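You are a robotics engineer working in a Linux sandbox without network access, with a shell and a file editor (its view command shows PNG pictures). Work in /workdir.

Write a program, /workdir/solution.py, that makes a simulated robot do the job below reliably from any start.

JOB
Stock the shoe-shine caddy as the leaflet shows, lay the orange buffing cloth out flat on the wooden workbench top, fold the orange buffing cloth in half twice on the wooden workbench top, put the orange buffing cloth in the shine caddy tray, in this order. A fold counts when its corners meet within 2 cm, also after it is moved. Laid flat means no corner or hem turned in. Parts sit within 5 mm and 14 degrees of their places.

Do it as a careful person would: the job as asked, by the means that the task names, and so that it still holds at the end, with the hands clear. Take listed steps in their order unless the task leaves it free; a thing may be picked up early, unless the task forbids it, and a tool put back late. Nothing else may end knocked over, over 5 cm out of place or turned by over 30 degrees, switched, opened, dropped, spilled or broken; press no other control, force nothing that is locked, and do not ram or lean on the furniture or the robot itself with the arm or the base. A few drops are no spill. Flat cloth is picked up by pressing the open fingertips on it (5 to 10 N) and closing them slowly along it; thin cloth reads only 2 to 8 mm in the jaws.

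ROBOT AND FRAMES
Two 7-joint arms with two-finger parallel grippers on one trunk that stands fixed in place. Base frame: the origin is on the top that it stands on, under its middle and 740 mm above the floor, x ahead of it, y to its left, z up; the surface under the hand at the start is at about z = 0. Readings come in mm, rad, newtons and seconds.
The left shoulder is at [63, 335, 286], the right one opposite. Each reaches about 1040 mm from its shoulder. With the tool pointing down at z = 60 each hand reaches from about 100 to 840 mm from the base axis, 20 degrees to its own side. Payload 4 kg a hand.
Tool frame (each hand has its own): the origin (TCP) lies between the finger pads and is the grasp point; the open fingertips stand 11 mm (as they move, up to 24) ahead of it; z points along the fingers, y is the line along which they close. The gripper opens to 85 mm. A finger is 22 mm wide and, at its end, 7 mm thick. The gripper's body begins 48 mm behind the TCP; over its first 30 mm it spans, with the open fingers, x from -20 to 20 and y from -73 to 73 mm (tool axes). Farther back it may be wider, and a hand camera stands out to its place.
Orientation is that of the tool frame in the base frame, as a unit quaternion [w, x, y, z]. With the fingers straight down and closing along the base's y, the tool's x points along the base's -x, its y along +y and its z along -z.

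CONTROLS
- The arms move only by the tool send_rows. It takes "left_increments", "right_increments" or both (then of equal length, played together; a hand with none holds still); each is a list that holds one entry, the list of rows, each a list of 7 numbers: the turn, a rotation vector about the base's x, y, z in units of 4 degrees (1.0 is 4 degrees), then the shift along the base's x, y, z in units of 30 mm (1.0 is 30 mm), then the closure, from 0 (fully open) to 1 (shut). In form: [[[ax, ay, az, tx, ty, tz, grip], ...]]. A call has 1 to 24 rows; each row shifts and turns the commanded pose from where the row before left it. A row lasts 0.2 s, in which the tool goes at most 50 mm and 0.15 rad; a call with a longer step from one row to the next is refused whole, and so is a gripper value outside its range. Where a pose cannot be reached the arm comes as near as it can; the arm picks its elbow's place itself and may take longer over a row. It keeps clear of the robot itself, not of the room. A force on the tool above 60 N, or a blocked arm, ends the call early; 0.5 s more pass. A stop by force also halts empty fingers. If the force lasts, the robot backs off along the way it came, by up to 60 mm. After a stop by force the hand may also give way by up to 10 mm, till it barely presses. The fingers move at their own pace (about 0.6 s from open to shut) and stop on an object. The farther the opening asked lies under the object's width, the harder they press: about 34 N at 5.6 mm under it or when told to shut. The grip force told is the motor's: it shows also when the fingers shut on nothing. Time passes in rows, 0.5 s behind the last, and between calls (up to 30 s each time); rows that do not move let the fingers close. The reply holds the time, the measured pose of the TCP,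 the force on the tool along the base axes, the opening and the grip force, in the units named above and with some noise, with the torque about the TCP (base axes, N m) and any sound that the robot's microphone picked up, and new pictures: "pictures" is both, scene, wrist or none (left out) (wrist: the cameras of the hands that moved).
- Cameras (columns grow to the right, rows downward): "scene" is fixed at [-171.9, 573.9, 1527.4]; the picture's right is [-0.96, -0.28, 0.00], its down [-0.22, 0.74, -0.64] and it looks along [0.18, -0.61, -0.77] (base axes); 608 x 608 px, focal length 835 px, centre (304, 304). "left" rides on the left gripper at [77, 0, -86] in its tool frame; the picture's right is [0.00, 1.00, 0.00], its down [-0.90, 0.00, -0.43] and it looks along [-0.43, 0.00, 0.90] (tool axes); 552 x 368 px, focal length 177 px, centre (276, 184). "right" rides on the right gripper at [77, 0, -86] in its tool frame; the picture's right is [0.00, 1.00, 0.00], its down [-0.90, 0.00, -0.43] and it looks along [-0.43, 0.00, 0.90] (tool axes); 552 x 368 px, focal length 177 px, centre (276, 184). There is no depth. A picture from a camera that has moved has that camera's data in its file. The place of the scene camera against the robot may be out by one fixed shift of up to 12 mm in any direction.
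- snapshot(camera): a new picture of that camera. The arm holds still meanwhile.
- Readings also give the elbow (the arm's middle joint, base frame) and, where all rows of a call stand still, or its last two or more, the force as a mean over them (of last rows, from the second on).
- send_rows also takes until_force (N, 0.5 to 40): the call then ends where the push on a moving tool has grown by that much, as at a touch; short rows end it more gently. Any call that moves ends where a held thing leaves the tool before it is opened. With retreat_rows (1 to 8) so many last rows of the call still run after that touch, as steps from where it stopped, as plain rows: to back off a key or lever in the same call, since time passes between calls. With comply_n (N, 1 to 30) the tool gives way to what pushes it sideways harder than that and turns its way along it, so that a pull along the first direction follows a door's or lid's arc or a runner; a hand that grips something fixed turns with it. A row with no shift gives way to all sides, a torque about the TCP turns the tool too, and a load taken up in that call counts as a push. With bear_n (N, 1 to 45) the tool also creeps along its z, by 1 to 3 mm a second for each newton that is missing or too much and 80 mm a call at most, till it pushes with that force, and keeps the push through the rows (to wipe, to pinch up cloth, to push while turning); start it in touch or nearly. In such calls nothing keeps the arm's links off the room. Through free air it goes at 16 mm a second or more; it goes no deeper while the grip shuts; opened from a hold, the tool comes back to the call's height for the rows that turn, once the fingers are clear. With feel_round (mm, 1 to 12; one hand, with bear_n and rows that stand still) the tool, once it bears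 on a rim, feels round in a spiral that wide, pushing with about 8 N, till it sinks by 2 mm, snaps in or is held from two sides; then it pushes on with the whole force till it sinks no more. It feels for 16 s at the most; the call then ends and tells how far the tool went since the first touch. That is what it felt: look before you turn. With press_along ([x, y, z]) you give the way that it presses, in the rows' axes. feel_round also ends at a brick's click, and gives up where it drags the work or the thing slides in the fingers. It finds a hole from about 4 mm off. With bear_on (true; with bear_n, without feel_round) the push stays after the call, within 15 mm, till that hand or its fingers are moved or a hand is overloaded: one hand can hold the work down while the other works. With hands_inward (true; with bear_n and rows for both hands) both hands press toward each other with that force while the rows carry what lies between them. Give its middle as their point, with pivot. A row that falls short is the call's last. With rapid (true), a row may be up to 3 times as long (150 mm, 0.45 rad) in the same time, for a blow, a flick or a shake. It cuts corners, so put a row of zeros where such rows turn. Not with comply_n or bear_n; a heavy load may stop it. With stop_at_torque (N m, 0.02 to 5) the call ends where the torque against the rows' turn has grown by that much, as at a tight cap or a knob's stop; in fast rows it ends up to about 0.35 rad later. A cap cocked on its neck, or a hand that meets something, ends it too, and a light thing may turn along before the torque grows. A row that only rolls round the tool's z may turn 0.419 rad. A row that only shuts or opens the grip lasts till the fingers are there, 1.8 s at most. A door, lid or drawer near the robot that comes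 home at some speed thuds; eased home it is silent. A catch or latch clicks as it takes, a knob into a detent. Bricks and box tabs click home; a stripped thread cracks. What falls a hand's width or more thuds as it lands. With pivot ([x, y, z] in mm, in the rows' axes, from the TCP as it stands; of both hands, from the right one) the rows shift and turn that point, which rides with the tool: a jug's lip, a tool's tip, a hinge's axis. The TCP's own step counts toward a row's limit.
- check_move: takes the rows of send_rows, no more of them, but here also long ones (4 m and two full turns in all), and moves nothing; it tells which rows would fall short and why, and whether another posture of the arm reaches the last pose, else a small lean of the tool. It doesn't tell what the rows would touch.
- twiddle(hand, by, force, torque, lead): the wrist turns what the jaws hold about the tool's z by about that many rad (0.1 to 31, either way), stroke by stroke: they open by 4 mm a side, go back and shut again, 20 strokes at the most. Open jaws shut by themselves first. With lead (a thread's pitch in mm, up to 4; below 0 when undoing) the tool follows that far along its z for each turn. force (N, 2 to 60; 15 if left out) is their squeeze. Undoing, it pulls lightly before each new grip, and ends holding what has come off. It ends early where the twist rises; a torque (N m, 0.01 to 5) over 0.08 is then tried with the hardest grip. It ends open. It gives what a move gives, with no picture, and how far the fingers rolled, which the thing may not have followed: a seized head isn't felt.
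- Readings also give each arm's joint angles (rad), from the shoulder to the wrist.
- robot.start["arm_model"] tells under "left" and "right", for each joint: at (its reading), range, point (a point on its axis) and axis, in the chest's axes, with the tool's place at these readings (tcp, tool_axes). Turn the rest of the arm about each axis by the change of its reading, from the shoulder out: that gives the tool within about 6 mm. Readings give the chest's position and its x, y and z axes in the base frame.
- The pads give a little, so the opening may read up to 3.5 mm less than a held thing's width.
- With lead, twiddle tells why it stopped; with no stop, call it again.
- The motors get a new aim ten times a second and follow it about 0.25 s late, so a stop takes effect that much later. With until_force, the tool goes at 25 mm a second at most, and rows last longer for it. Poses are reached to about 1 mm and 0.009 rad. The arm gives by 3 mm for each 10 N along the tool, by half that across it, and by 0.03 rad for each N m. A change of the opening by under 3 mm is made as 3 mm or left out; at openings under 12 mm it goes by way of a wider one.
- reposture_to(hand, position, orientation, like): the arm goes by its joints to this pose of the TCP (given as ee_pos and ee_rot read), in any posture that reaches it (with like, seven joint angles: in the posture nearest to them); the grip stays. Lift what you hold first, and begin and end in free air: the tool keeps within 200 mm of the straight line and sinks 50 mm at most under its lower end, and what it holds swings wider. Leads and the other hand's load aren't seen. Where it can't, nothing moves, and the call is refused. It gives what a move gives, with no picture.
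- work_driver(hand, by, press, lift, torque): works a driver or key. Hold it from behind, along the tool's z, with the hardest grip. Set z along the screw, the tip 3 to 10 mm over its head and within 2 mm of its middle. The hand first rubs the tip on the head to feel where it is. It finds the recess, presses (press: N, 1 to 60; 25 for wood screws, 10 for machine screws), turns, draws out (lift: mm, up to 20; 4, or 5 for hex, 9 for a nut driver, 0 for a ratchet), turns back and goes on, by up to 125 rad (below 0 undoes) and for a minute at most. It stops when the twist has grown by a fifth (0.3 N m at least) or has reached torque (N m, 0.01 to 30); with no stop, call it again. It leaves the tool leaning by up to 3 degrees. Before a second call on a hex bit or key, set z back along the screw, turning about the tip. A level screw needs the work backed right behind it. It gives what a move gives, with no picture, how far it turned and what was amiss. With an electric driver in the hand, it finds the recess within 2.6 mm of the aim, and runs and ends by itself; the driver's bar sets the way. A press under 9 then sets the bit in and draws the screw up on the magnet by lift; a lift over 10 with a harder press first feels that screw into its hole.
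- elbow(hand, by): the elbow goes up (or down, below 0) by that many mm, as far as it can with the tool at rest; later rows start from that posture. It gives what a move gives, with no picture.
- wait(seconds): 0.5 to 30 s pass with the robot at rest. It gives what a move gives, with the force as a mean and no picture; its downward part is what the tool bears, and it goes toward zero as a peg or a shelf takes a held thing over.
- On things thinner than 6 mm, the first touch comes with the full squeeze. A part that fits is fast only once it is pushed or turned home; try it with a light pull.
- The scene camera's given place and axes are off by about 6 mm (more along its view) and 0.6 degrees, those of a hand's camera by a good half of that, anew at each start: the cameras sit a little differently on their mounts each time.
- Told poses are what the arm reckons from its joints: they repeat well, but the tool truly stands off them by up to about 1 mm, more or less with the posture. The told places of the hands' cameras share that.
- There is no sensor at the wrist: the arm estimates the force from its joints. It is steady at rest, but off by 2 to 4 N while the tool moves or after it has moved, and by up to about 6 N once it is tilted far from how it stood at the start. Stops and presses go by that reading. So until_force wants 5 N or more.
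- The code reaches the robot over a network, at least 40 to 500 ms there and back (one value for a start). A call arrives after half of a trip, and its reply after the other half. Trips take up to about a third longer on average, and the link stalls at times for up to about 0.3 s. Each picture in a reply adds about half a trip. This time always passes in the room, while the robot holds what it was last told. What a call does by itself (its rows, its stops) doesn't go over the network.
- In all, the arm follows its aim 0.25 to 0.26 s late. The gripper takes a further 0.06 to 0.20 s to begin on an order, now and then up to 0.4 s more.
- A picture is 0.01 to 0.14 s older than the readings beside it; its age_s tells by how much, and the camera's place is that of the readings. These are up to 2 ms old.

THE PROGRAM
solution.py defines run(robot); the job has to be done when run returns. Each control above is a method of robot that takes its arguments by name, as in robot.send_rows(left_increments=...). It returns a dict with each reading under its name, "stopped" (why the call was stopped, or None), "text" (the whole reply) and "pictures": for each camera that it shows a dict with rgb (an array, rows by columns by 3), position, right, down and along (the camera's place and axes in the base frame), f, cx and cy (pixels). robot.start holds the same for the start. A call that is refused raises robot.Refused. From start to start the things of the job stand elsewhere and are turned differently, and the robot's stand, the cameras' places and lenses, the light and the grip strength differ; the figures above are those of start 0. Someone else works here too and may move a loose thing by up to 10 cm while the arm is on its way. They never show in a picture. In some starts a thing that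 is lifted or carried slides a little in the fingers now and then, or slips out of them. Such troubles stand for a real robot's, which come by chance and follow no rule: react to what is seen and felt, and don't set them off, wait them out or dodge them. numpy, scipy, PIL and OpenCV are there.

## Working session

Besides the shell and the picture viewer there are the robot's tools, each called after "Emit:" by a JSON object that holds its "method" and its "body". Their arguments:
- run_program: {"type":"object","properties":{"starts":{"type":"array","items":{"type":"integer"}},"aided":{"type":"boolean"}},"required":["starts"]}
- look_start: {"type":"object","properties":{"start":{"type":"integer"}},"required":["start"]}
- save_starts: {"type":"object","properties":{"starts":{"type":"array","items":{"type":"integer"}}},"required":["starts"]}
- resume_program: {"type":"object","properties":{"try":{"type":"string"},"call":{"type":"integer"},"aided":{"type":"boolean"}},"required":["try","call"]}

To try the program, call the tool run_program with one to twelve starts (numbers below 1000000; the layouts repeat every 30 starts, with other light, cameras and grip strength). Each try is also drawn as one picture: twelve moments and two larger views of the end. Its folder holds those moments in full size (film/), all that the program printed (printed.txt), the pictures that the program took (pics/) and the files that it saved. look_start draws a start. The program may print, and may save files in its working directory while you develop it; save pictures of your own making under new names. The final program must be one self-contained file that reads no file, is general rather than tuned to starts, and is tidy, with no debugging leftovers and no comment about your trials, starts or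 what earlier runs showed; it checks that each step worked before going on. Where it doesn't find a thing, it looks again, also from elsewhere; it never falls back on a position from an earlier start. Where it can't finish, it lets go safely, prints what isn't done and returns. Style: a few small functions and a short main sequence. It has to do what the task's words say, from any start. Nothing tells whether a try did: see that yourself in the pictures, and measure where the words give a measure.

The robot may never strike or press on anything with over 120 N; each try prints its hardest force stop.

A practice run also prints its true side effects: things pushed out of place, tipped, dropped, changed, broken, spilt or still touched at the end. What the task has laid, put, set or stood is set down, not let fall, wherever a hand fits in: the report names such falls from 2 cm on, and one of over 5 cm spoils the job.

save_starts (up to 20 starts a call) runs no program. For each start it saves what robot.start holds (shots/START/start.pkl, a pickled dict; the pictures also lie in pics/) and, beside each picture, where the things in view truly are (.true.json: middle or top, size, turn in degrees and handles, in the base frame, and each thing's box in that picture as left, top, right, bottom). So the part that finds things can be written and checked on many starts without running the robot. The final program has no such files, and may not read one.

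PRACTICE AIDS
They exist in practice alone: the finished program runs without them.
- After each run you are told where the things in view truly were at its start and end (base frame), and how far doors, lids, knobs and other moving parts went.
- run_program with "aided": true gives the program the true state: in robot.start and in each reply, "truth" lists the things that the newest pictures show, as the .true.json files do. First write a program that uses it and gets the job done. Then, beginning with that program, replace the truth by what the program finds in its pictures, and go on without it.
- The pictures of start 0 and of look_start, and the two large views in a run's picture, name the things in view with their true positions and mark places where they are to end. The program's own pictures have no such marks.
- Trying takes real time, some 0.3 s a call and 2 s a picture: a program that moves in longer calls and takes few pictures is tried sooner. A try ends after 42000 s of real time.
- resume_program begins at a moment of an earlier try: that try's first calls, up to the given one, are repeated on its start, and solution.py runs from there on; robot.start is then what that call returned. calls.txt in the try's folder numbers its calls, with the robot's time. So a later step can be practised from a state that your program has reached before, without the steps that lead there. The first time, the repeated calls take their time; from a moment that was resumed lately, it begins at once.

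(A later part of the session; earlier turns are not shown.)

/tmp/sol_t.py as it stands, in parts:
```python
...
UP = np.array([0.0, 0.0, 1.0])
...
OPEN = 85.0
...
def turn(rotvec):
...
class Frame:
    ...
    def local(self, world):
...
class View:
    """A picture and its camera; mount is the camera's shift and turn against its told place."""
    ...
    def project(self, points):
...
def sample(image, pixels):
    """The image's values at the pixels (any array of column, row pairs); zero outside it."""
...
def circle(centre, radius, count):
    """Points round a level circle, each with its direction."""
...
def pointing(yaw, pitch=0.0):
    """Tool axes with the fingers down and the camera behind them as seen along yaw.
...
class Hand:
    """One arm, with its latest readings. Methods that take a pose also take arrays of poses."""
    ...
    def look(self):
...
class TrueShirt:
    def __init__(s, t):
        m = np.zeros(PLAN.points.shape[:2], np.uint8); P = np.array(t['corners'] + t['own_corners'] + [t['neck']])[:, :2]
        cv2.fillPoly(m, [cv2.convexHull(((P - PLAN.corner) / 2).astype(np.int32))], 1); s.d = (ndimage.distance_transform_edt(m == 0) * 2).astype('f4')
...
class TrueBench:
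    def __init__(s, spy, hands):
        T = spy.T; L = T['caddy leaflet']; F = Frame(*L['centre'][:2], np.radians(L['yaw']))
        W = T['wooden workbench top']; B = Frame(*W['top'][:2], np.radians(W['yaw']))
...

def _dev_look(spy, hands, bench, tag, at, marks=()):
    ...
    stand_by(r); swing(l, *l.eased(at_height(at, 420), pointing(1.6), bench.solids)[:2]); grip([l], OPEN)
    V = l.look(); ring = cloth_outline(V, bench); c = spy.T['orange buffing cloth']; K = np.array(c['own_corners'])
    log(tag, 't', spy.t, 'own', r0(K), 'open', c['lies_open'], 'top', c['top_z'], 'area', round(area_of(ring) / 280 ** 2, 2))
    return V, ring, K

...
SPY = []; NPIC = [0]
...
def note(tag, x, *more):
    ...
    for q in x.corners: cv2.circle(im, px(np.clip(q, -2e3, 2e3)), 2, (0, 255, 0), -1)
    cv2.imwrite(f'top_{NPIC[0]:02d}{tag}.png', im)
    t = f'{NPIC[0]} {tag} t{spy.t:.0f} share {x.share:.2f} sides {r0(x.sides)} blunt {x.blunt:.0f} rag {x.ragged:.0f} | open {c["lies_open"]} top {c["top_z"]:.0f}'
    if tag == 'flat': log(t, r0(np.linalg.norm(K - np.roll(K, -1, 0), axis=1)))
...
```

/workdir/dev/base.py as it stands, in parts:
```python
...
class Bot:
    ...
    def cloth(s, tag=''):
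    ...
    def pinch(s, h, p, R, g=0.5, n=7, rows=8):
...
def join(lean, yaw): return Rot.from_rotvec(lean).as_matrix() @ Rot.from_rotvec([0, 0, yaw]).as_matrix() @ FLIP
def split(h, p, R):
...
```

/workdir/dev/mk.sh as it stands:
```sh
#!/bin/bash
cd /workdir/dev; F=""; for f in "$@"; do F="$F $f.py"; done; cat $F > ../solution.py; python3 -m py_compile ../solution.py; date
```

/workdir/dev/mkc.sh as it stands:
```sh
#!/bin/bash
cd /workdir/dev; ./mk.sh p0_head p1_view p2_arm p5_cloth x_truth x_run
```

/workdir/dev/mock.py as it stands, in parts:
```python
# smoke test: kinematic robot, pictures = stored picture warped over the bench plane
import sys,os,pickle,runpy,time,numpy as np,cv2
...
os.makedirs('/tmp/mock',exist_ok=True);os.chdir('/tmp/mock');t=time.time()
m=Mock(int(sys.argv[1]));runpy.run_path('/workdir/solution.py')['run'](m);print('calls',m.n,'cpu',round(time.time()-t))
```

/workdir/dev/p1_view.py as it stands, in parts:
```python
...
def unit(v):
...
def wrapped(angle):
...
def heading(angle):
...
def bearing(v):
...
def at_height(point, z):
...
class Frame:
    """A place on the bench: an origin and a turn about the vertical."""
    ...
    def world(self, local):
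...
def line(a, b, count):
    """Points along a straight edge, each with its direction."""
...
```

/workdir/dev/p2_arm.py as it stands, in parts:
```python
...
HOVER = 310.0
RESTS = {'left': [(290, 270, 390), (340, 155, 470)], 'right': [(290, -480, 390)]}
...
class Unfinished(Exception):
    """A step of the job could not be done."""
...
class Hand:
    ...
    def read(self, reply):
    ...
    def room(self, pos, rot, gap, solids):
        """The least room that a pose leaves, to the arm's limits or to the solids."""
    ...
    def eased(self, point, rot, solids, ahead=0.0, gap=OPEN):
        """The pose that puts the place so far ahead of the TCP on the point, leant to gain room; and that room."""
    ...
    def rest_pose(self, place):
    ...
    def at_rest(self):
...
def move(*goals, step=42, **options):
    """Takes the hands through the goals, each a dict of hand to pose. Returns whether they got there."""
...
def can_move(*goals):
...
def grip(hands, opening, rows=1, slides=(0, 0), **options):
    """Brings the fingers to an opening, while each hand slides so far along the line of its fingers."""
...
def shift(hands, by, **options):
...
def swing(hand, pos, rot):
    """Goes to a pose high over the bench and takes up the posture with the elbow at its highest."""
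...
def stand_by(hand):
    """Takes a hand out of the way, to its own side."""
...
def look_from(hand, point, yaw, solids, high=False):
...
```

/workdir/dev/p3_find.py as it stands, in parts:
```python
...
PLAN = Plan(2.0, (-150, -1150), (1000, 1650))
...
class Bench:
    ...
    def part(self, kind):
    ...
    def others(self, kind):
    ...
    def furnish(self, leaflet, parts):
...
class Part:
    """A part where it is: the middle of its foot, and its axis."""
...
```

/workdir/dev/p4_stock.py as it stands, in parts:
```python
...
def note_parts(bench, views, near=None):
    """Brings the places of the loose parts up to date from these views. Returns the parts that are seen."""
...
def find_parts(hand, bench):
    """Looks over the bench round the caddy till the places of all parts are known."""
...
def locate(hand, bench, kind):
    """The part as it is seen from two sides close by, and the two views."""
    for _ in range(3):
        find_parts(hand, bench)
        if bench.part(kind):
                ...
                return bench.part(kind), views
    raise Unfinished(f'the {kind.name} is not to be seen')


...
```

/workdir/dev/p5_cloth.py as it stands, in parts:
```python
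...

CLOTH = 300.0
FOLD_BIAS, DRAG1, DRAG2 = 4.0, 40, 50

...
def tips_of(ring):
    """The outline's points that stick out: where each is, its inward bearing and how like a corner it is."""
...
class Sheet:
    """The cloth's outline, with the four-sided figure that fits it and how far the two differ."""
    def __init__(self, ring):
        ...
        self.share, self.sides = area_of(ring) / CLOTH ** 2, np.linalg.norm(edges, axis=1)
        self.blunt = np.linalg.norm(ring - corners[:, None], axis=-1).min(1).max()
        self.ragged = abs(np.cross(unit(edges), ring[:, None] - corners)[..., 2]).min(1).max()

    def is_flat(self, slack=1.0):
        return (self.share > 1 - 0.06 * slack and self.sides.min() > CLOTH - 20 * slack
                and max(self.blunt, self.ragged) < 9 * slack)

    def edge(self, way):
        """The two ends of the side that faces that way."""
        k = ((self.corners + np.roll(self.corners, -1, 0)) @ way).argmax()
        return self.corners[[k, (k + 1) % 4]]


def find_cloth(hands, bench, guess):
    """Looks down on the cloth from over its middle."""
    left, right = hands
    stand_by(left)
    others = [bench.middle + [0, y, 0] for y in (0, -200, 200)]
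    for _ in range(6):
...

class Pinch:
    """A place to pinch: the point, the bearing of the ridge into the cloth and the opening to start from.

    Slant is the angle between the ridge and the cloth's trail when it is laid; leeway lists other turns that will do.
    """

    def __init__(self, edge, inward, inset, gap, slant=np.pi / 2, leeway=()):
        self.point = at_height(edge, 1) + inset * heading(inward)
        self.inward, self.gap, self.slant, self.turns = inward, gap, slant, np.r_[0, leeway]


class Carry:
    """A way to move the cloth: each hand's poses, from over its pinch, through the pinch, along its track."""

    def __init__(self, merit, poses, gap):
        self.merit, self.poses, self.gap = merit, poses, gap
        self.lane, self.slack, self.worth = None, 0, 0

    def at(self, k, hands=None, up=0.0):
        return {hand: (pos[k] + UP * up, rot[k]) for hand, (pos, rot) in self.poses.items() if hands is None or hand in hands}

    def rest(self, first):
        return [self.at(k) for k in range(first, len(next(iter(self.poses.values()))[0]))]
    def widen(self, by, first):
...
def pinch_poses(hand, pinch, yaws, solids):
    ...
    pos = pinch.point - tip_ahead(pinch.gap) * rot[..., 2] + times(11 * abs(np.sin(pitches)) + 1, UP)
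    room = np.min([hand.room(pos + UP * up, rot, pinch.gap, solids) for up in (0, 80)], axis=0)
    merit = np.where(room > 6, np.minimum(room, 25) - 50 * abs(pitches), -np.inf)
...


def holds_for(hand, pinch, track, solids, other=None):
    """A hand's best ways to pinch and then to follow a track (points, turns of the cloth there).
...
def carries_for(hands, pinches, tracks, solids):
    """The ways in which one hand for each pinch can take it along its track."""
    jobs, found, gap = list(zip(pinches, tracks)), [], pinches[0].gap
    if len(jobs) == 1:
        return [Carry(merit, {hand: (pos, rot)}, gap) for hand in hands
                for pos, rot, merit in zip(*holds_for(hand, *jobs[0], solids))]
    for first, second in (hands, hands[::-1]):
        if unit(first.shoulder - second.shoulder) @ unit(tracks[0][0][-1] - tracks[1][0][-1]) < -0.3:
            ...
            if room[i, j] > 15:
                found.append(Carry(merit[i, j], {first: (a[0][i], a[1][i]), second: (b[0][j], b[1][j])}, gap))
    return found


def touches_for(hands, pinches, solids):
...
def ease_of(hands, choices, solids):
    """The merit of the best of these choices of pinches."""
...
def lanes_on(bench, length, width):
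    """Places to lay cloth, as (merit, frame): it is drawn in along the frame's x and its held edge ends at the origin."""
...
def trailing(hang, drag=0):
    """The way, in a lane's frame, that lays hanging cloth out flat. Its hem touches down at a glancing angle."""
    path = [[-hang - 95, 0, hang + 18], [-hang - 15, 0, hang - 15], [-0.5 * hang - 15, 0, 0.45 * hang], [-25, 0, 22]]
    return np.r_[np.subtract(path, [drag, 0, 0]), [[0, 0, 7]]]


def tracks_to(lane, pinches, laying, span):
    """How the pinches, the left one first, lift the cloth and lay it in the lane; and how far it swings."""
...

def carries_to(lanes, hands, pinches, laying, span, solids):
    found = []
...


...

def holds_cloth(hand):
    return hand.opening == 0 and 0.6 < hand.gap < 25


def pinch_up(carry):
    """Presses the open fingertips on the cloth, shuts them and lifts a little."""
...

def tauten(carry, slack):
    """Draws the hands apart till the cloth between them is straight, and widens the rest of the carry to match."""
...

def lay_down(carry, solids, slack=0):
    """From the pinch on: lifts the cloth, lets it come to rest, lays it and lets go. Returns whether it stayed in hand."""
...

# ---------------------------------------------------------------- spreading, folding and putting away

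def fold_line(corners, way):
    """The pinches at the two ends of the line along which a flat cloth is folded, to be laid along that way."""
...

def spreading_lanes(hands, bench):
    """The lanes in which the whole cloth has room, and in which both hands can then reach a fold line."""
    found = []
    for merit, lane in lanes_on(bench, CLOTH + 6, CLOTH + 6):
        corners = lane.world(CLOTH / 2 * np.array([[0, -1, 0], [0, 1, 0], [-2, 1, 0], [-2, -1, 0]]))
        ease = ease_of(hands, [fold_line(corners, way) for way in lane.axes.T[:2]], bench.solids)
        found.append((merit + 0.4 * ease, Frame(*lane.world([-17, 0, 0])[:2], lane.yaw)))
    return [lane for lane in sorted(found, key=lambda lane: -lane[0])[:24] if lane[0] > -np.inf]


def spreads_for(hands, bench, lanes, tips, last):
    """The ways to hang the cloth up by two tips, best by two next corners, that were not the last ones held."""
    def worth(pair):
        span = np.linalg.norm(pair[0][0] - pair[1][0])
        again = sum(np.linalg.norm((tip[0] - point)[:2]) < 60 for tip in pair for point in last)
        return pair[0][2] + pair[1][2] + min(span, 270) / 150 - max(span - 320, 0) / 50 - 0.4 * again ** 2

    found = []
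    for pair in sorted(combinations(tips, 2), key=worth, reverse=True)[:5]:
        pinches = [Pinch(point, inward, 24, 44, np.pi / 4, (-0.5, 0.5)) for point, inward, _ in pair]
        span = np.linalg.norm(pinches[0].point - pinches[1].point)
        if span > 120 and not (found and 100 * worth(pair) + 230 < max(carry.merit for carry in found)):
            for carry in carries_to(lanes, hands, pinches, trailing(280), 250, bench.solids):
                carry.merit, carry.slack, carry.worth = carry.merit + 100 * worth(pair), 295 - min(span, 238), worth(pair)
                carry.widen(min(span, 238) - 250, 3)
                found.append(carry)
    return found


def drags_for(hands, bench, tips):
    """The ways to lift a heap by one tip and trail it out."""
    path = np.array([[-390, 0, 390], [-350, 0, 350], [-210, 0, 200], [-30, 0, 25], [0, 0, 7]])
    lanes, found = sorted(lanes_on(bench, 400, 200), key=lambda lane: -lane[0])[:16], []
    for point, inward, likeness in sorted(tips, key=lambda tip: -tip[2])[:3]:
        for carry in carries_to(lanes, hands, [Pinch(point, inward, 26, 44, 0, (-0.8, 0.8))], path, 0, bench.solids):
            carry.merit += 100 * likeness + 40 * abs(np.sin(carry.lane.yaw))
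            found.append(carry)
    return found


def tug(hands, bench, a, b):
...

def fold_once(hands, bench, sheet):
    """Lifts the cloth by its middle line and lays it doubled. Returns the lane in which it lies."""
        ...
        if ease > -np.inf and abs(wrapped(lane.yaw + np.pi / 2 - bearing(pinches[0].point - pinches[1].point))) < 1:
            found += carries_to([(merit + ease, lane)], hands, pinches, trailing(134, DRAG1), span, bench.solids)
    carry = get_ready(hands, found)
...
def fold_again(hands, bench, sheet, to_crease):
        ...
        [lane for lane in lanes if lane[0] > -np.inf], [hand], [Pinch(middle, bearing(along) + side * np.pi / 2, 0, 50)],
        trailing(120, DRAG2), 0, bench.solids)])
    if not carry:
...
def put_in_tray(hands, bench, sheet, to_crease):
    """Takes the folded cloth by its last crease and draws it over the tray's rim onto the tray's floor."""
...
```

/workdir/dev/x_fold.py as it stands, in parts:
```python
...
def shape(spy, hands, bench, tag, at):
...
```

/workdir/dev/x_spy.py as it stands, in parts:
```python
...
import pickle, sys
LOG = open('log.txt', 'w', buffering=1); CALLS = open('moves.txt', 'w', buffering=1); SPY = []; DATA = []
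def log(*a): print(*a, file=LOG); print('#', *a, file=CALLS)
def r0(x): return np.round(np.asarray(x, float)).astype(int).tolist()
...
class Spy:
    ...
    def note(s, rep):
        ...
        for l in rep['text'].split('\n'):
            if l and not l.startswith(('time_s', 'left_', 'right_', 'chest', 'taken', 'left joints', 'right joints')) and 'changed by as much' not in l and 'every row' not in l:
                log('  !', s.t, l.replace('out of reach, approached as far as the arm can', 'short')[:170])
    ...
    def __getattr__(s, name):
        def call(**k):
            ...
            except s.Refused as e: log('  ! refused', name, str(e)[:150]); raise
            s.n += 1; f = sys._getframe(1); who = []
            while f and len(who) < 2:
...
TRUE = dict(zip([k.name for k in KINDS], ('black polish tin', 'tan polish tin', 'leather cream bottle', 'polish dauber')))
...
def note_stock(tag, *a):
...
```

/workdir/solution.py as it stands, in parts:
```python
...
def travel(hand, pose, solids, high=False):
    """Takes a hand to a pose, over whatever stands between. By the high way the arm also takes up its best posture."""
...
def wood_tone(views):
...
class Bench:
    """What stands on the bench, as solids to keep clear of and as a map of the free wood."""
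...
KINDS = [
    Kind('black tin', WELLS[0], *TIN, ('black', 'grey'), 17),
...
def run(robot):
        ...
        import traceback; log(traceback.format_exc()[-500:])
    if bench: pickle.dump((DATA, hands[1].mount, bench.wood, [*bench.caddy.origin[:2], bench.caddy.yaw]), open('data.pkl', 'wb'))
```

```bash
cd /workdir/dev; python3 - <<'E'
f='/workdir/dev/p4_stock.py'
s=open(f).read()
i=s.index('    for _ in range(3):\n        find_parts'); j=s.index("    raise Unfinished(f'the {kind.name} is not to be seen')")
s=s[:i]+'''    for turns in ((1.2, -1.2), (0.9, -0.6), (1.6, -1.5)):
        find_parts(hand, bench)
        middle = (bench.part(kind) or Part(kind, bench.caddy.world(kind.well), UP)).at(kind.mark[0])
        views = [look_from(hand, at_height(middle, 165), bearing(hand.shoulder - middle) + turned, bench.solids, turned > 0)
                 for turned in turns]
        bench.furnish(bench.leaflet, bench.others(kind))
        note_parts(bench, views, middle)
        if bench.part(kind):
            return bench.part(kind), views
'''+s[j:]
open(f,'w').write(s)

f='/workdir/dev/p5_cloth.py'
s=open(f).read()
def sub(a,b):
    global s; assert a in s,a; s=s.replace(a,b)
def block(a,b,new):
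    global s; i=s.index(a); j=s.index(b,i) if b else len(s); s=s[:i]+new+s[j:]
sub("CLOTH = 300.0\nFOLD_BIAS, DRAG1, DRAG2 = 4.0, 40, 50","SHORT, LONG = 294.0, 315.0\nCLOTH = (SHORT * LONG) ** 0.5\nFOLD_BIAS, DRAG1, DRAG2 = 4.0, 40, 50")
block("        self.blunt = np.linalg","    def edge(self, way)",'''        self.blunt = np.linalg.norm(ring - corners[:, None], axis=-1).min(1)
        off = abs(np.cross(unit(edges), ring[:, None] - corners)[..., 2])
        self.ragged = np.array([off[off.argmin(1) == k, k].max(initial=0) for k in range(4)])
        self.lacking = min(np.tile([SHORT, LONG], 2) - self.sides, np.tile([LONG, SHORT], 2) - self.sides, key=np.linalg.norm)

    def is_whole(self, lacking):
        """Whether the outline is that of the whole cloth, with no side shorter by more than that."""
        return self.lacking.max() < lacking and self.lacking.min() > -15 and max(*self.blunt, *self.ragged) < 5 + lacking / 4

    def side(self, k):
        return self.corners[[k, (k + 1) % 4]]

    def hems(self):
        """The sides that look like a whole hem between two corners."""
        return [self.side(k) for k in range(4) if SHORT - 30 < self.sides[k] < LONG + 12 and self.ragged[k] < 12
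                and max(self.blunt[k], self.blunt[(k + 1) % 4]) < 10]

''')
sub("""        k = ((self.corners + np.roll(self.corners, -1, 0)) @ way).argmax()
        return self.corners[[k, (k + 1) % 4]]""","""        return self.side(((self.corners + np.roll(self.corners, -1, 0)) @ way).argmax())""")
block("class Pinch:","    def at(self, k",'''class Pinch:
    """A place to pinch: the point, the bearing of the ridge into the cloth and the opening to start from.

    Slant is the angle between the ridge and the cloth's trail when it is laid; leeway lists other turns that will do.
    If a way is given, one finger stays on the point and the other comes up to it along that way.
    """

    def __init__(self, edge, inward, inset, gap, slant=np.pi / 2, leeway=(), way=0 * UP):
        self.point = at_height(edge, 1) + inset * heading(inward)
        self.inward, self.gap, self.slant, self.turns, self.slide = inward, gap, slant, np.r_[0, leeway], way * gap / 2


class Carry:
    """A way to move the cloth: each hand's poses, from over its pinch, through the pinch, along its track."""

    def __init__(self, merit, *holds):
        self.merit, self.gap = merit, holds[0][1].gap
        self.poses = {hand: (pos, rot) for hand, _, pos, rot in holds}
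        self.slides = np.array([pinch.slide @ rot[1, :, 1] for _, pinch, _, rot in holds])
        self.lane, self.slack, self.worth = None, 0, 0

''')
sub("    room = np.min([hand.room(pos + UP * up, rot, pinch.gap, solids) for up in (0, 80)], axis=0)","    room = np.min([hand.room(pos + UP * up - pinch.slide, rot, pinch.gap, solids) for up in (0, 80)], axis=0)")
block("    if len(jobs) == 1:","    for first, second in",'''    if len(jobs) == 1:
        return [Carry(merit, (hand, pinches[0], pos, rot)) for hand in hands for pos, rot, merit in zip(
            *holds_for(hand, *jobs[0], solids + [other.at_rest() for other in hands if other is not hand]))]
''')
sub("Carry(merit[i, j], {first: (a[0][i], a[1][i]), second: (b[0][j], b[1][j])}, gap))","Carry(merit[i, j], (first, pinches[0], a[0][i], a[1][i]), (second, pinches[1], b[0][j], b[1][j])))")
sub("[[-hang - 95, 0, hang + 18], [-hang - 15","[[-hang - 70, 0, hang + 18], [-hang - 15")
block("def carries_to(","def holds_cloth",'''def carries_to(lanes, hands, pinches, laying, span, bench):
    """The ways to lay the cloth in these lanes. Those on which the hanging cloth would brush something count less."""
    found = []
    for (merit, lane), order in product(lanes, [pinches, pinches[::-1]][:len(pinches)]):
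        tracks, swung = tracks_to(lane, order, laying, span)
        twist = sum(max(0, abs(turns[-1] - swung) - 0.8) for _, turns in tracks) * (len(tracks) - 1)
        swept = np.linspace(tracks[0][0][1:], tracks[-1][0][1:], 7)
        brushing = max(0, 45 - PLAN.at(bench.headroom, np.linspace(swept[:, :-1], swept[:, 1:], 5)).min())
        if abs(swung) < 1.9:
            for carry in carries_for(hands, order, tracks, bench.solids):
                carry.merit, carry.lane = carry.merit + merit - 8 * abs(swung) - 15 * twist - brushing, lane
                found.append(carry)
    return found


def get_ready(hands, carries):
    """Takes the hands over the pinches of the best carry that the arms can follow, and returns it."""
    for carry in sorted(carries, key=lambda carry: -carry.merit)[:5]:
        stand_by(hands[hands[0] in carry.poses])
        if all(swing(hand, *carry.at(0)[hand]) for hand in hands if hand in carry.poses) and can_move(*carry.rest(1)):
            return carry
        for hand in hands[::-1]:
            stand_by(hand)
    return None


''')
block("def pinch_up(","def tauten",'''def press_on(carry):
    """Sets the open fingertips on the cloth. Returns whether they got there."""
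    for hand in carry.poses:
        hand.opening = carry.gap
    over, near = ({hand: (pos - slide * rot[:, 1], rot) for (hand, (pos, rot)), slide in zip(carry.at(1, up).items(), carry.slides)}
                  for up in (80, 5))
    return move(over) and move(near, step=20) and grip(list(carry.poses), carry.gap, rows=4, bear_n=8)


def pinch_up(carry):
    """Presses the open fingertips on the cloth, shuts them and lifts a little."""
    if press_on(carry):
        grip(list(carry.poses), 0, int(carry.gap / 6), carry.slides, bear_n=8)
        move(carry.at(1, up=15), step=10)


def let_go(carry, solids, smoothing):
    """Opens the fingers and goes up. To smooth, they open with their tips on the cloth, which undoes the pinch."""
    hands = list(carry.poses)
    if smoothing:
        grip(hands, 0, rows=4, bear_n=6)
        grip(hands, carry.gap, 7, -carry.slides, bear_n=6)
    else:
        grip(hands, 36, rows=3)
    shift(hands, UP * 40, step=10)
    move({hand: hand.eased(at_height(hand.pos, HOVER), hand.rot, solids, gap=hand.opening)[:2] for hand in hands})


''')
sub("    def at(self, k, hands=None, up=0.0):\n        return {hand: (pos[k] + UP * up, rot[k]) for hand, (pos, rot) in self.poses.items() if hands is None or hand in hands}","    def at(self, k, up=0.0):\n        return {hand: (pos[k] + UP * up, rot[k]) for hand, (pos, rot) in self.poses.items()}")
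block("def lay_down(","# ---------------------------------------------------------------- spreading",'''def lay_down(carry, solids, smoothing=False):
    """From the pinch on: lifts the cloth, lets it come to rest, lays it and lets go. Returns whether it stayed in hand."""
    hands = list(carry.poses)
    done = all(holds_cloth(hand) for hand in hands) and move(*carry.rest(2)[:4], step=24)
    if done and carry.slack:
        tauten(carry, carry.slack)
    done = done and move(carry.at(5)) and grip(hands, 0, rows=5)
    note('hang', carry)
    done = done and move(carry.at(6), step=12) and move(*carry.rest(7), step=18)
    if not done and any(holds_cloth(hand) and hand.pos[2] > 70 for hand in hands):
        move(carry.rest(2)[-2], carry.rest(2)[-1], step=24)
    let_go(carry, solids, smoothing and done)
    return done


''')
block("def spreading_lanes","def fold_once",'''def spreading_lanes(hands, bench):
    """The lanes in which the whole cloth has room, and in which both hands can then reach a fold line."""
    found = []
    for merit, lane in lanes_on(bench, CLOTH + 6, CLOTH + 6):
        corners = lane.world(CLOTH / 2 * np.array([[0, -1, 0], [0, 1, 0], [-2, 1, 0], [-2, -1, 0]]))
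        ease = [ease_of(hands, [fold_line(corners, way)], bench.solids) for way in lane.axes.T[:2]]
        found.append((merit + 0.3 * max(ease) + 0.2 * max(min(ease), 0), Frame(*lane.world([-15, 0, 0])[:2], lane.yaw)))
    return [lane for lane in sorted(found, key=lambda lane: -lane[0])[:24] if lane[0] > -np.inf]


def nearness(points, others):
    return sum(np.linalg.norm((point - other)[:2]) < 70 for point in points for other in others)


def hem_spreads(hands, bench, lanes, hems, last):
    """The ways to hang the cloth up by the ends of a whole hem, best by one that was not held last."""
    found = []
    for a, b in hems:
        along, length = unit(b - a), np.linalg.norm(b - a)
        pinches = [Pinch(corner + 38 * way, bearing(along) + np.pi / 2, 11, 34, 0, way=way) for corner, way in ((a, along), (b, -along))]
        laying = trailing((LONG if length < CLOTH else SHORT) - 18)
        for carry in carries_to(lanes, hands, pinches, laying, length - 82, bench):
            carry.merit, carry.slack = carry.merit - 60 * nearness((a, b), last), 30
            found.append(carry)
    return found


def tip_spreads(hands, bench, lanes, tips, last):
    """The ways to hang the cloth up by two tips, best by two next corners, that were not the last ones held."""
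    def worth(pair):
        span = np.linalg.norm(pair[0][0] - pair[1][0])
        again = nearness([tip[0] for tip in pair], last)
        return pair[0][2] + pair[1][2] + min(span, 270) / 150 - max(span - 320, 0) / 50 - 0.4 * again ** 2

    found = []
    for pair in sorted(combinations(tips, 2), key=worth, reverse=True)[:5]:
        pinches = [Pinch(point, inward, 24, 44, np.pi / 4, (-0.5, 0.5)) for point, inward, _ in pair]
        span = np.linalg.norm(pinches[0].point - pinches[1].point)
        if span > 120 and worth(pair) > 1.8 and not (found and 100 * worth(pair) + 230 < max(carry.merit for carry in found)):
            for carry in carries_to(lanes, hands, pinches, trailing(280), 250, bench):
                carry.merit, carry.slack, carry.worth = carry.merit + 100 * worth(pair), 295 - min(span, 238), worth(pair)
                carry.widen(min(span, 238) - 250, 3)
                found.append(carry)
    return found


def drags(hands, bench, tips):
    """The ways to lift a heap by one tip and trail it out."""
    path = np.array([[-380, 0, 390], [-350, 0, 350], [-210, 0, 200], [-30, 0, 25], [0, 0, 7]])
    lanes, found = sorted(lanes_on(bench, 400, 200), key=lambda lane: -lane[0])[:16], []
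    for point, inward, likeness in sorted(tips, key=lambda tip: -tip[2])[:3]:
        for carry in carries_to(lanes, hands, [Pinch(point, inward, 26, 44, 0, (-0.8, 0.8))], path, 0, bench):
            carry.merit += 100 * likeness + 40 * abs(np.sin(carry.lane.yaw))
            found.append(carry)
    return found


def tug(hands, bench, a, b):
    """Sets the shut fingertips on the ends of a hem and strokes outward, which draws the pleats between them out."""
    along = unit(b - a)
    for inset in (13, 40):
        spots = [Pinch(corner + inset * np.cross(UP, along), bearing(way), 16, 0, leeway=np.array([1, -1, 2]) * np.pi / 4)
                 for corner, way in ((a, along), (b, -along))]
        carry = get_ready(hands, touches_for(hands, spots, bench.solids))
        if carry:
            pair = list(carry.poses)
            if press_on(carry):
                move({hand: (hand.pos - 13 * heading(spot.inward), hand.rot) for hand, spot in zip(pair, spots)}, step=2.5, bear_n=6)
            shift(pair, UP * 30, step=8)
            move(carry.at(0))
            return True
    return False


def next_carry(hands, bench, lanes, sheet, last, shares):
    """Gets the hands ready for the move that is likeliest to open the cloth further.

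    Last holds the places where the cloth was let go, shares how open it was after each of the spreads since the last drag.
    """
    tips = tips_of(sheet.ring)
    if len(last) == 1:  # what trails farthest behind one hand is a corner
        far = max(tips, key=lambda tip: np.linalg.norm(tip[0] - last[0]))
        tips = [(point, inward, likeness + 0.6 * (point is far[0])) for point, inward, likeness in tips]
    if len(shares) > 2 and max(shares[-2:]) < min(shares[-3] + 0.05, 0.75):  # a fold is being pinched along: take the top layer alone
        tips, spreads = [(sheet.middle - 26 * heading(inward), inward, 0) for inward in np.arange(3) * np.pi / 3], []
    else:
        spreads = [(hem_spreads, sheet.hems())] * (sheet.share > 0.74) + [(tip_spreads, tips)] * (sheet.share > 0.29)
    for plan, places in spreads:
        carry = get_ready(hands, plan(hands, bench, lanes, places, last))
        if carry:
            note('plan', plan.__name__)
            return carry
    return get_ready(hands, drags(hands, bench, tips))


def flatten(hands, bench, lanes, sheet):
    """Spreads and smooths the cloth till its outline is that of the whole square."""
    last, shares, tugs = [], [], 0
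    for _ in range(24):
        note('flat', sheet)
        if sheet.is_whole(8):
            return sheet
        place = sheet.middle
        if tugs and sheet.is_whole(30) and tug(hands, bench, *sheet.side(sheet.lacking.argmax())):
            tugs -= 1
        else:
            shares.append(sheet.share)
            carry = next_carry(hands, bench, lanes, sheet, last, shares)
            if not carry:
                raise Unfinished('no edge of the cloth is within reach')
            pinch_up(carry)
            note('carry', carry)
            if lay_down(carry, bench.solids, smoothing=True):
                place = carry.lane.world([-CLOTH / 2, 0, 0])
            last = [pos for pos, _ in carry.at(-1).values()]
            shares, tugs = (shares, 2 * carry.slides.any()) if len(last) == 2 else ([], 0)
        sheet = find_cloth(hands, bench, place)
    raise Unfinished('the cloth does not lie flat')


''')
s=s.replace("span, bench.solids)","span, bench)").replace("trailing(120, DRAG2), 0, bench.solids)","trailing(120, DRAG2), 0, bench)").replace("path, 0, bench.solids)","path, 0, bench)")
open(f,'w').write(s)
E
grep -n "def fold_once" p5_cloth.py
```

```text
457:def fold_once(hands, bench, sheet):
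```

```bash
cd /workdir/dev; python3 - <<'E'
import ast
for f in 'p2_arm p3_find p4_stock p5_cloth'.split(): ast.parse(open(f+'.py').read()); print(f,'ok')
E
grep -n "^def \|^class " p5_cloth.py | tr '\n' ' '
```

```text
p2_arm ok
p3_find ok
p4_stock ok
p5_cloth ok
10:def cloth_outline(view, bench): 24:def area_of(ring): 28:def tips_of(ring): 41:def side_of(ring, a, b, reach): 51:class Sheet: 86:def find_cloth(hands, bench, guess): 105:class Pinch: 117:class Carry: 139:def pinch_poses(hand, pinch, yaws, solids): 150:def holds_for(hand, pinch, track, solids, other=None): 174:def carries_for(hands, pinches, tracks, solids): 194:def touches_for(hands, pinches, solids): 198:def ease_of(hands, choices, solids): 203:def lanes_on(bench, length, width): 223:def trailing(hang, drag=0): 229:def tracks_to(lane, pinches, laying, span): 244:def carries_to(lanes, hands, pinches, laying, span, bench): 259:def get_ready(hands, carries): 270:def holds_cloth(hand): 274:def press_on(carry): 283:def pinch_up(carry): 290:def let_go(carry, solids, smoothing): 302:def tauten(carry, slack): 311:def lay_down(carry, solids, smoothing=False): 328:def fold_line(corners, way): 337:def spreading_lanes(hands, bench): 347:def nearness(points, others): 351:def hem_spreads(hands, bench, lanes, hems, last): 364:def tip_spreads(hands, bench, lanes, tips, last): 383:def drags(hands, bench, tips): 394:def tug(hands, bench, a, b): 411:def next_carry(hands, bench, lanes, sheet, last, shares): 432:def flatten(hands, bench, lanes, sheet): 457:def fold_once(hands, bench, sheet): 474:def reach_of_ends(hand, bench, along): 484:def fold_again(hands, bench, sheet, to_crease): 511:def put_in_tray(hands, bench, sheet, to_crease): 
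```

```bash
cd /workdir/dev; python3 - <<'E'
f='/workdir/dev/p5_cloth.py'
s=open(f).read()
def sub(a,b):
    global s; assert a in s,a; s=s.replace(a,b)
def block(a,b,new):
    global s; i=s.index(a); j=s.index(b,i) if b else len(s); s=s[:i]+new+s[j:]
sub("def hem_spreads(hands, bench, lanes, hems, last):","def hem_spreads(hands, bench, lanes, sheet, last):")
sub("    for a, b in hems:\n","    for a, b in sheet.hems():\n")
sub("bearing(along) + np.pi / 2, 11, 34, 0, way=way) for corner, way in ((a, along), (b, -along))]","bearing(along) + np.pi / 2, 11 if sheet.share > 0.7 else 20, 34, 0, way=way)\n                   for corner, way in ((a, along), (b, -along))]")
sub("[(hem_spreads, sheet.hems())] * (sheet.share > 0.74)","[(hem_spreads, sheet)] * (sheet.share > 0.74 or len(sheet.hems()) == 2 and len(shares) == 1)")
sub("def flatten(hands, bench, lanes, sheet):","def flatten(hands, bench, lanes, sheet, last=()):")
sub("    last, shares, tugs = [], [], 0\n","    shares, tugs = [], 0\n")
block("def fold_once","def reach_of_ends",'''def fold_once(hands, bench, sheet):
    """Lifts the cloth by its middle line and lays it doubled. Returns the lane in which it lies."""
    found = []
    for merit, lane in lanes_on(bench, CLOTH / 2, CLOTH + 6):
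        ease = ease_of(hands, [cross_line(lane.world([10, 0, 0]), lane.world([-140, 0, 0]))], bench.solids)
        pinches = fold_line(sheet.corners, lane.axes[:, 0])
        span = np.linalg.norm(pinches[0].point - pinches[1].point)
        if ease > -np.inf and abs(wrapped(lane.yaw + np.pi / 2 - bearing(pinches[0].point - pinches[1].point))) < 1:
            found += carries_to([(merit + 0.6 * ease - 4 * abs(span + 28 - FOLD_LINE), lane)], hands, pinches, trailing(134, DRAG1), span, bench)
    carry = get_ready(hands, found)
    if carry:
        pinch_up(carry)
        note('carry', carry)
        lay_down(carry, bench.solids)
    return carry and carry.lane


def cross_line(crease, hems):
    """The pinches at the two ends of the line across the folded cloth, wide enough to gather both layers."""
    return [Pinch(crease, bearing(hems - crease), 15, 72), Pinch(hems, bearing(crease - hems), 20, 72)]


''')
sub("FOLD_BIAS, DRAG1, DRAG2 = 4.0, 40, 50","FOLD_BIAS, FOLD_LINE, DRAG1, DRAG2 = 4.0, SHORT, 40, 50")
block("def put_in_tray",None,'''def put_in_tray(hands, bench, sheet, to_crease):
    """Takes the folded cloth by its last crease and draws it over the tray's rim onto the tray's floor."""
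    hand, crease = hands[1], sheet.edge(to_crease)
    along = bearing(crease[1] - crease[0])
    inward = heading(along + np.pi / 2)
    path = np.array([[-255, 0, 188], [-175, 0, 142], [-95, 0, 100], [-45, 0, 52], [0, 0, 30]])
    tray, found = bench.caddy.world([0, 36, 0]), []
    for yaw, side in product(bench.caddy.yaw + np.array([0, np.pi, -np.pi / 2]), (0, np.pi)):
        pinch = Pinch(crease.mean(0) + 42 * inward, along + side, 0, 52, way=inward)
        for carry in carries_to([(0, Frame(*(tray + 44 * heading(yaw))[:2], yaw))], hands, [pinch], path, 0, bench):
            turned = (carry.poses[hand][1][-1] @ carry.poses[hand][1][1].T @ inward) @ heading(yaw) if hand in carry.poses else 1
            found += [carry] * (turned < 0)
    carry = get_ready(hands, found)
    if not carry:
        raise Unfinished('the hand cannot take the cloth to the tray')
    pinch_up(carry)
    note('carry', carry)
    return lay_down(carry, bench.solids)
''')
open(f,'w').write(s)
E
sed -n '/^def tracks_to/,/^def carries_to/p' p5_cloth.py | head -16
```

```text
def tracks_to(lane, pinches, laying, span):
    """How the pinches, the left one first, lift the cloth and lay it in the lane; and how far it swings."""
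    laying, left, right = lane.world(laying), pinches[0].point, pinches[-1].point
    middle, over, high = at_height((left + right) / 2, 0), at_height(laying[0], 0), UP * (laying[0, 2] + 10)
    centres = np.r_[[middle + 40 * UP, middle + high, (middle + over) / 2 + high], laying]
    shares, tracks = np.interp(np.arange(len(centres)), [1, 3], [0, 1]), []
    widths = np.interp(np.arange(len(centres)), [0, 2], [np.linalg.norm(left - right), span])
    swung = wrapped(lane.yaw + np.pi / 2 - bearing(left - right)) if len(pinches) == 2 else 0
    for side, pinch in zip((1, -1), pinches):
        turned = swung + wrapped(lane.yaw + np.pi + side * pinch.slant - pinch.inward - swung)
        across = heading(lane.yaw + np.pi / 2 + (shares - 1) * swung)
        tracks.append((centres + side * times(widths / 2, across), shares * turned))
    return tracks, swung


def carries_to(lanes, hands, pinches, laying, span, bench):
```

```bash
cd /workdir/dev; python3 - <<'E'
f='/workdir/dev/p5_cloth.py'
s=open(f).read()
i=s.index("    hand, crease = hands[1], sheet.edge(to_crease)\n    along = bearing"); j=s.index("    carry = get_ready(hands, found)",i)
s=s[:i]+'''    a, b = sheet.edge(to_crease)
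    inward, tray = np.cross(UP, unit(b - a)), bench.caddy.world([0, 36, 0])
    path = np.array([[-255, 0, 188], [-175, 0, 142], [-95, 0, 100], [-45, 0, 52], [0, 0, 30]])
    lanes = [(0, Frame(*(tray + 44 * heading(yaw))[:2], yaw)) for yaw in bench.caddy.yaw + np.array([0, np.pi, -np.pi / 2])]
    found = carries_to(lanes, hands, [Pinch((a + b) / 2 + 42 * inward, bearing(a - b), 0, 52, way=inward)], path, 0, bench)
'''+s[j:]
open(f,'w').write(s)
E
cat > x_cloth.py <<'E'

NPIC = [0]; STAGE = ['flat']; CTX = {}
def spread_of(K): return round(max(np.linalg.norm(a - b) for a, b in combinations(K, 2)))
def true_cloth(): c = SPY[0].T['orange buffing cloth']; return c, np.array(c['own_corners'], float)
def peek(tag, point, outward):
    hands, bench = CTX['hands'], CTX['bench']; r = hands[1]; r.opening = OPEN
    pos, rot, room = r.eased(at_height(point + 25 * outward, 55), pointing(bearing(-outward), 0.3), bench.solids)
    if room > 5 and travel(r, (pos, rot), bench.solids):
        v = r.look(); DATA.append(dict(tag=tag, t=SPY[0].t, K=true_cloth()[1], views=[(v.picture, v.pos, v.rot, v.gap)]))
    move({r: r.eased(at_height(r.pos, HOVER), r.rot, bench.solids)[:2]})
def note(tag, x, *more):
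    spy = SPY[0]
    if tag in ('parts', 'close', 'near', 'held', 'down', 'felt') or (tag == 'plan' and not isinstance(x, str)): return note_stock(tag, x, *more)
    if tag == 'plan': CTX['plan'] = x; return
    if isinstance(x, Carry):
        hs = list(x.poses)
        if tag in ('hang', 'laid'):
            if STAGE[0] == 'flat': return
            hs[-1].look(); K = true_cloth()[1]; tip = np.mean([h.pos + 24 * h.rot[:, 2] for h in hs], 0)
            return log('   ', tag, r0((K - tip) @ x.lane.axes), 'gaps', [h.gap for h in hs], spread_of(K))
        log(f'  {tag} {CTX.pop("plan", "")} t{spy.t:.0f}', ''.join(h.side[0] for h in hs), 'lane', r0(x.lane.origin[:2]), r0(np.degrees(x.lane.yaw)), 'm', round(x.merit), 'w', round(x.worth, 1), 'gaps', [h.gap for h in hs], r0(more) or '')
        return
    c, K = true_cloth(); NPIC[0] += 1; pic = spy.last['pictures']['right']; r = CTX['hands'][1]; V = View(pic, r.pos, r.rot, r.gap, r.mount)
    DATA.append(dict(tag=tag, t=spy.t, K=K, ring=x.ring, open=c['lies_open'], views=[(pic, r.pos, r.rot, r.gap)]))
    ctr = x.middle; n = 260; k = 1.9 if x.share > 0.35 or tag == 'flat' else 1.0
    I, J = np.meshgrid(np.arange(n), np.arange(n)); X = np.stack([ctr[0] + (n / 2 - J) * k, ctr[1] + (n / 2 - I) * k, I * 0 + ctr[2]], -1)
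    im = sample(pic['rgb'], V.project(X))[:, :, ::-1].copy(); px = lambda p: (int(round(n / 2 - (p[1] - ctr[1]) / k)), int(round(n / 2 - (p[0] - ctr[0]) / k)))
    for q in K: cv2.circle(im, px(q), 2, (255, 0, 0), -1)
    cv2.putText(im, f'{NPIC[0]}{tag}', (4, 252), 0, .7, (255, 255, 255), 2); cv2.imwrite(f'top_{NPIC[0]:02d}{tag}.png', im)
    t = f'{NPIC[0]} {tag} t{spy.t:.0f} share {x.share:.2f} ' + (f'sides {r0(x.sides)} blunt {x.blunt.max():.0f} rag {x.ragged.max():.0f} ' if x.share > 0.8 or tag != 'flat' else '') + f'| open {c["lies_open"]} top {c["top_z"]:.0f}'
    if tag == 'flat': log(t, r0(np.linalg.norm(K - np.roll(K, -1, 0), axis=1)), r0(K[:, 2]) if x.share > 0.8 else '')
    else: L = more[0].local(K); log(t, r0(L), 'spread', spread_of(K) if tag != 'f1' else sorted(round(np.linalg.norm(a - b)) for a, b in combinations(K, 2))[:2])
def relay(carry, solids):
    """lays twice without letting go: first with the fingers pointing back"""
    hands = list(carry.poses); roll = turn(0.5 * carry.lane.axes[:, 1])
    rolled = [{h: (p + 24 * R[:, 2] - 24 * (roll @ R)[:, 2] + 3 * UP, roll @ R) for h, (p, R) in g.items()} for g in carry.rest(7)]
    if all(holds_cloth(h) for h in hands) and move(*carry.rest(2)[:4], step=24) and grip(hands, 0, rows=5):
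        note('hang', carry)
        if min(h.room(*g[h], 0, solids) for g in rolled for h in hands) > 5 and can_move(carry.at(6), *rolled):
            move(carry.at(6), step=12); move(*rolled, step=18); log('    rolled'); note('laid', carry)
            move(carry.at(-1, 30), step=15); move(carry.at(-1, 150), carry.at(5), step=20); grip(hands, 0, rows=5); note('hang', carry)
        move(carry.at(6), step=12); move(*carry.rest(7), step=18); note('laid', carry)
    let_go(carry, solids, False)
def fold_two_hands(hands, bench, sheet, to_crease):
    pinches = cross_line(sheet.edge(to_crease).mean(0), sheet.edge(-to_crease).mean(0))
    lanes = [(merit + 0.5 * ease_of(hands[1:], [[Pinch(lane.world([-25, 0, 0]), lane.yaw + np.pi / 2, 0, 56)]], bench.solids), lane) for merit, lane in lanes_on(bench, CLOTH / 2 + DRAG2, CLOTH / 2 + 20)]
    carry = get_ready(hands, carries_to([l for l in lanes if l[0] > -np.inf], hands, pinches, trailing(115, DRAG2), np.linalg.norm(pinches[0].point - pinches[1].point), bench))
    if carry: pinch_up(carry); note('carry', carry); relay(carry, bench.solids); return carry.lane
def fold_one_hand(hands, bench, sheet, to_crease, gap):
    hand, crease, hems = hands[1], sheet.edge(to_crease), sheet.edge(-to_crease)
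    along, middle = unit(crease[1] - crease[0] + hems[0] - hems[1]), 0.42 * crease.mean(0) + 0.58 * hems.mean(0)
    lanes = [(merit + ease_of([hand], [[Pinch(lane.world([-25, 0, 0]), lane.yaw + np.pi / 2, 0, 56)]], bench.solids), lane) for merit, lane in lanes_on(bench, CLOTH / 2 + DRAG2, CLOTH / 2 + 20)]
    carry = get_ready(hands, [c for side in (1, -1) for c in carries_to([l for l in lanes if l[0] > -np.inf], hands, [Pinch(middle, bearing(along) + side * np.pi / 2, 0, gap)], trailing(150 - gap / 2, DRAG2), 0, bench)])
    if carry: pinch_up(carry); note('carry', carry); relay(carry, bench.solids); return carry.lane
def tray_look(hands, bench):
    r = hands[1]; T = bench.caddy.world([0, 36, 18]); stand_by(hands[0]); swing(r, *r.eased(T + [30, -30, 300], pointing(2.2), bench.solids)[:2]); r.look()
    note('f3', Sheet(np.concatenate([np.linspace(*bench.caddy.world([[*a, 20], [*b, 20]]), 50) for a, b in (((-99, -63), (99, -63)), ((99, -63), (99, 135)), ((99, 135), (-99, 135)), ((-99, 135), (-99, -63)))])), bench.caddy)
def run(robot):
    global FOLD_BIAS, FOLD_LINE
    spy = Spy(robot); hands = [Hand(spy, s) for s in ('left', 'right')]; bench = None
    try:
        bench = survey(hands); T = spy.T; CTX.update(hands=hands, bench=bench); seed = int(T['caddy leaflet']['centre'][0] + 3 * T['caddy leaflet']['centre'][1])
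        bench.furnish(bench.leaflet, [Part(k, np.array(T[TRUE[k.name]]['centre']) - UP * k.length / 2, UP) for k in KINDS if TRUE[k.name] in T])
        lanes = spreading_lanes(hands, bench); log('lanes', round(spy.t), [(round(m), *r0(l.origin[:2]), r0(np.degrees(l.yaw))) for m, l in lanes[:5]], len(lanes))
        sheet = flatten(hands, bench, lanes, find_cloth(hands, bench, bench.middle))
        for k in range(3):
            STAGE[0] = 'f1'; FOLD_BIAS, FOLD_LINE = (0, 4, 8)[(seed + k) % 3], (SHORT, LONG)[(seed // 3 + k) % 2]; log('fold1 bias', FOLD_BIAS, 'line', FOLD_LINE)
            lane = fold_once(hands, bench, sheet); sheet = find_cloth(hands, bench, lane.world([-70, 0, 0])); note('f1', sheet, lane)
            if k == 2 or spy.t > 720: break
            STAGE[0] = 'flat'; sheet = flatten(hands, bench, lanes, sheet, sheet.edge(lane.axes[:, 0]))
        way = lane.axes[:, 0]; c = sheet.edge(-way)[0]; peek('p1', c, unit(c - sheet.middle))
        STAGE[0] = 'f2'; lane = seed % 2 and fold_two_hands(hands, bench, sheet, way) or fold_one_hand(hands, bench, sheet, way, 70)
        sheet = find_cloth(hands, bench, lane.world([-60, 0, 0])); note('f2', sheet, lane)
        c = true_cloth()[1].mean(0); peek('p2', c, unit(at_height(c - sheet.middle, 0)))
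        put_in_tray(hands, bench, sheet, lane.axes[:, 0]); tray_look(hands, bench)
    except Exception:
        import traceback; log(traceback.format_exc()[-400:])
    if bench: pickle.dump((DATA, hands[1].mount, bench.wood, [*bench.caddy.origin[:2], bench.caddy.yaw]), open('data.pkl', 'wb'))
E
python3 - <<'E'
f='/workdir/dev/x_spy.py'; s=open(f).read()
s=s.replace("'left joints', 'right joints'))","'left joints', 'right joints', 'stops so far', 'hardest press'))").replace("            s.n += 1; f =","            if s.t > LIMIT[0]: LIMIT[0] = 1e9; raise Unfinished('dev time limit')\n            s.n += 1; f =").replace("DATA = []","DATA = []; LIMIT = [1300]")
open(f,'w').write(s)
E
echo 'cd /workdir/dev; ./mk.sh p0_head p1_view p2_arm p3_find p4_stock p5_cloth x_spy x_cloth' > mkc.sh; bash mkc.sh
cat > t_mock.py <<'E'
# smoke test with a scripted cloth: python3 dev/t_mock.py START
import sys
s=open('/workdir/solution.py').read()+'''
_find=find_cloth;_n=[0];_L=[None];_let=let_go
def let_go(c,*a):
    _L[0]=c.lane;return _let(c,*a)
def _box(a,b,w):
    C=_L[0].world([[a,-w,3],[b,-w,3],[b,w,3],[a,w,3]]);return Sheet(np.concatenate([np.linspace(C[k-1],C[k],120,endpoint=False) for k in range(4)]))
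def find_cloth(h,b,g):
    import time;s=_find(h,b,b.middle+[0,-100,0]);_n[0]+=1;n=_n[0];print(n,STAGE,round(time.process_time()))
    if STAGE[0]=='f1': return _box(-135,15,150)
    if STAGE[0]=='f2': return _box(-125,20,72)
    return s if n==1 else _box(-260,0,80) if n==2 else _box(-260,17,140) if n==3 else _box(-298,17,140) if n==4 else _box(-298,17,147)
def survey(hands):
    T=SPY[0].T;v=[View(d['pic'],d['pos'],d['rot'] if np.shape(d['rot'])==(3,3) else Rotation.from_quat(np.roll(d['rot'],-1)).as_matrix(),85,np.zeros(6)) for d in SPY[0].r.D if d['side']=='right']
    F=lambda t:Frame(*t['centre'][:2],np.radians(t['yaw']))
    b=Bench(hands,v,wood_tone(v),F(T['wooden shine caddy']),F(T['caddy leaflet']))
    hands[0].rest = max(RESTS['left'], key=lambda place: min(hands[0].room(*hands[0].rest_pose(place), OPEN, b.solids), 20));print(hands[0].rest)
    return b
'''
open('/tmp/sol_t.py','w').write(s)
exec(open('/workdir/dev/mock.py').read().replace('/workdir/solution.py','/tmp/sol_t.py'))
print('\n'.join(l[:130] for l in open('/tmp/mock/log.txt').read().split('\n') if 'hang' not in l and 'laid' not in l))
E
cd ..; timeout 550 python3 dev/t_mock.py 3 2>&1 | tail -50
```

```text
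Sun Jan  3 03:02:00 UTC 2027
(290, 270, 390)
1 ['flat'] 6
calls 3 cpu 4
lanes 0 [(71, 319, 9, 45), (60, 365, -4, 15), (58, 121, 9, 135), (58, 210, 240, 90), (57, 266, -175, 285)] 24
1 flat t3 share 0.23 | open 0.22 top 59 [74, 169, 69, 109] 
line 1378, in next_carry
    spreads = [(hem_spreads, sheet)] * (sheet.share > 0.74 or len(sheet.hems()) == 2 and len(shares) == 1) + [(tip_spreads, tips)]
                                                                                                             ~~~~~~~~~~~~~~~~~~~~~
TypeError: can't multiply sequence by non-int of type 'numpy.bool'
```

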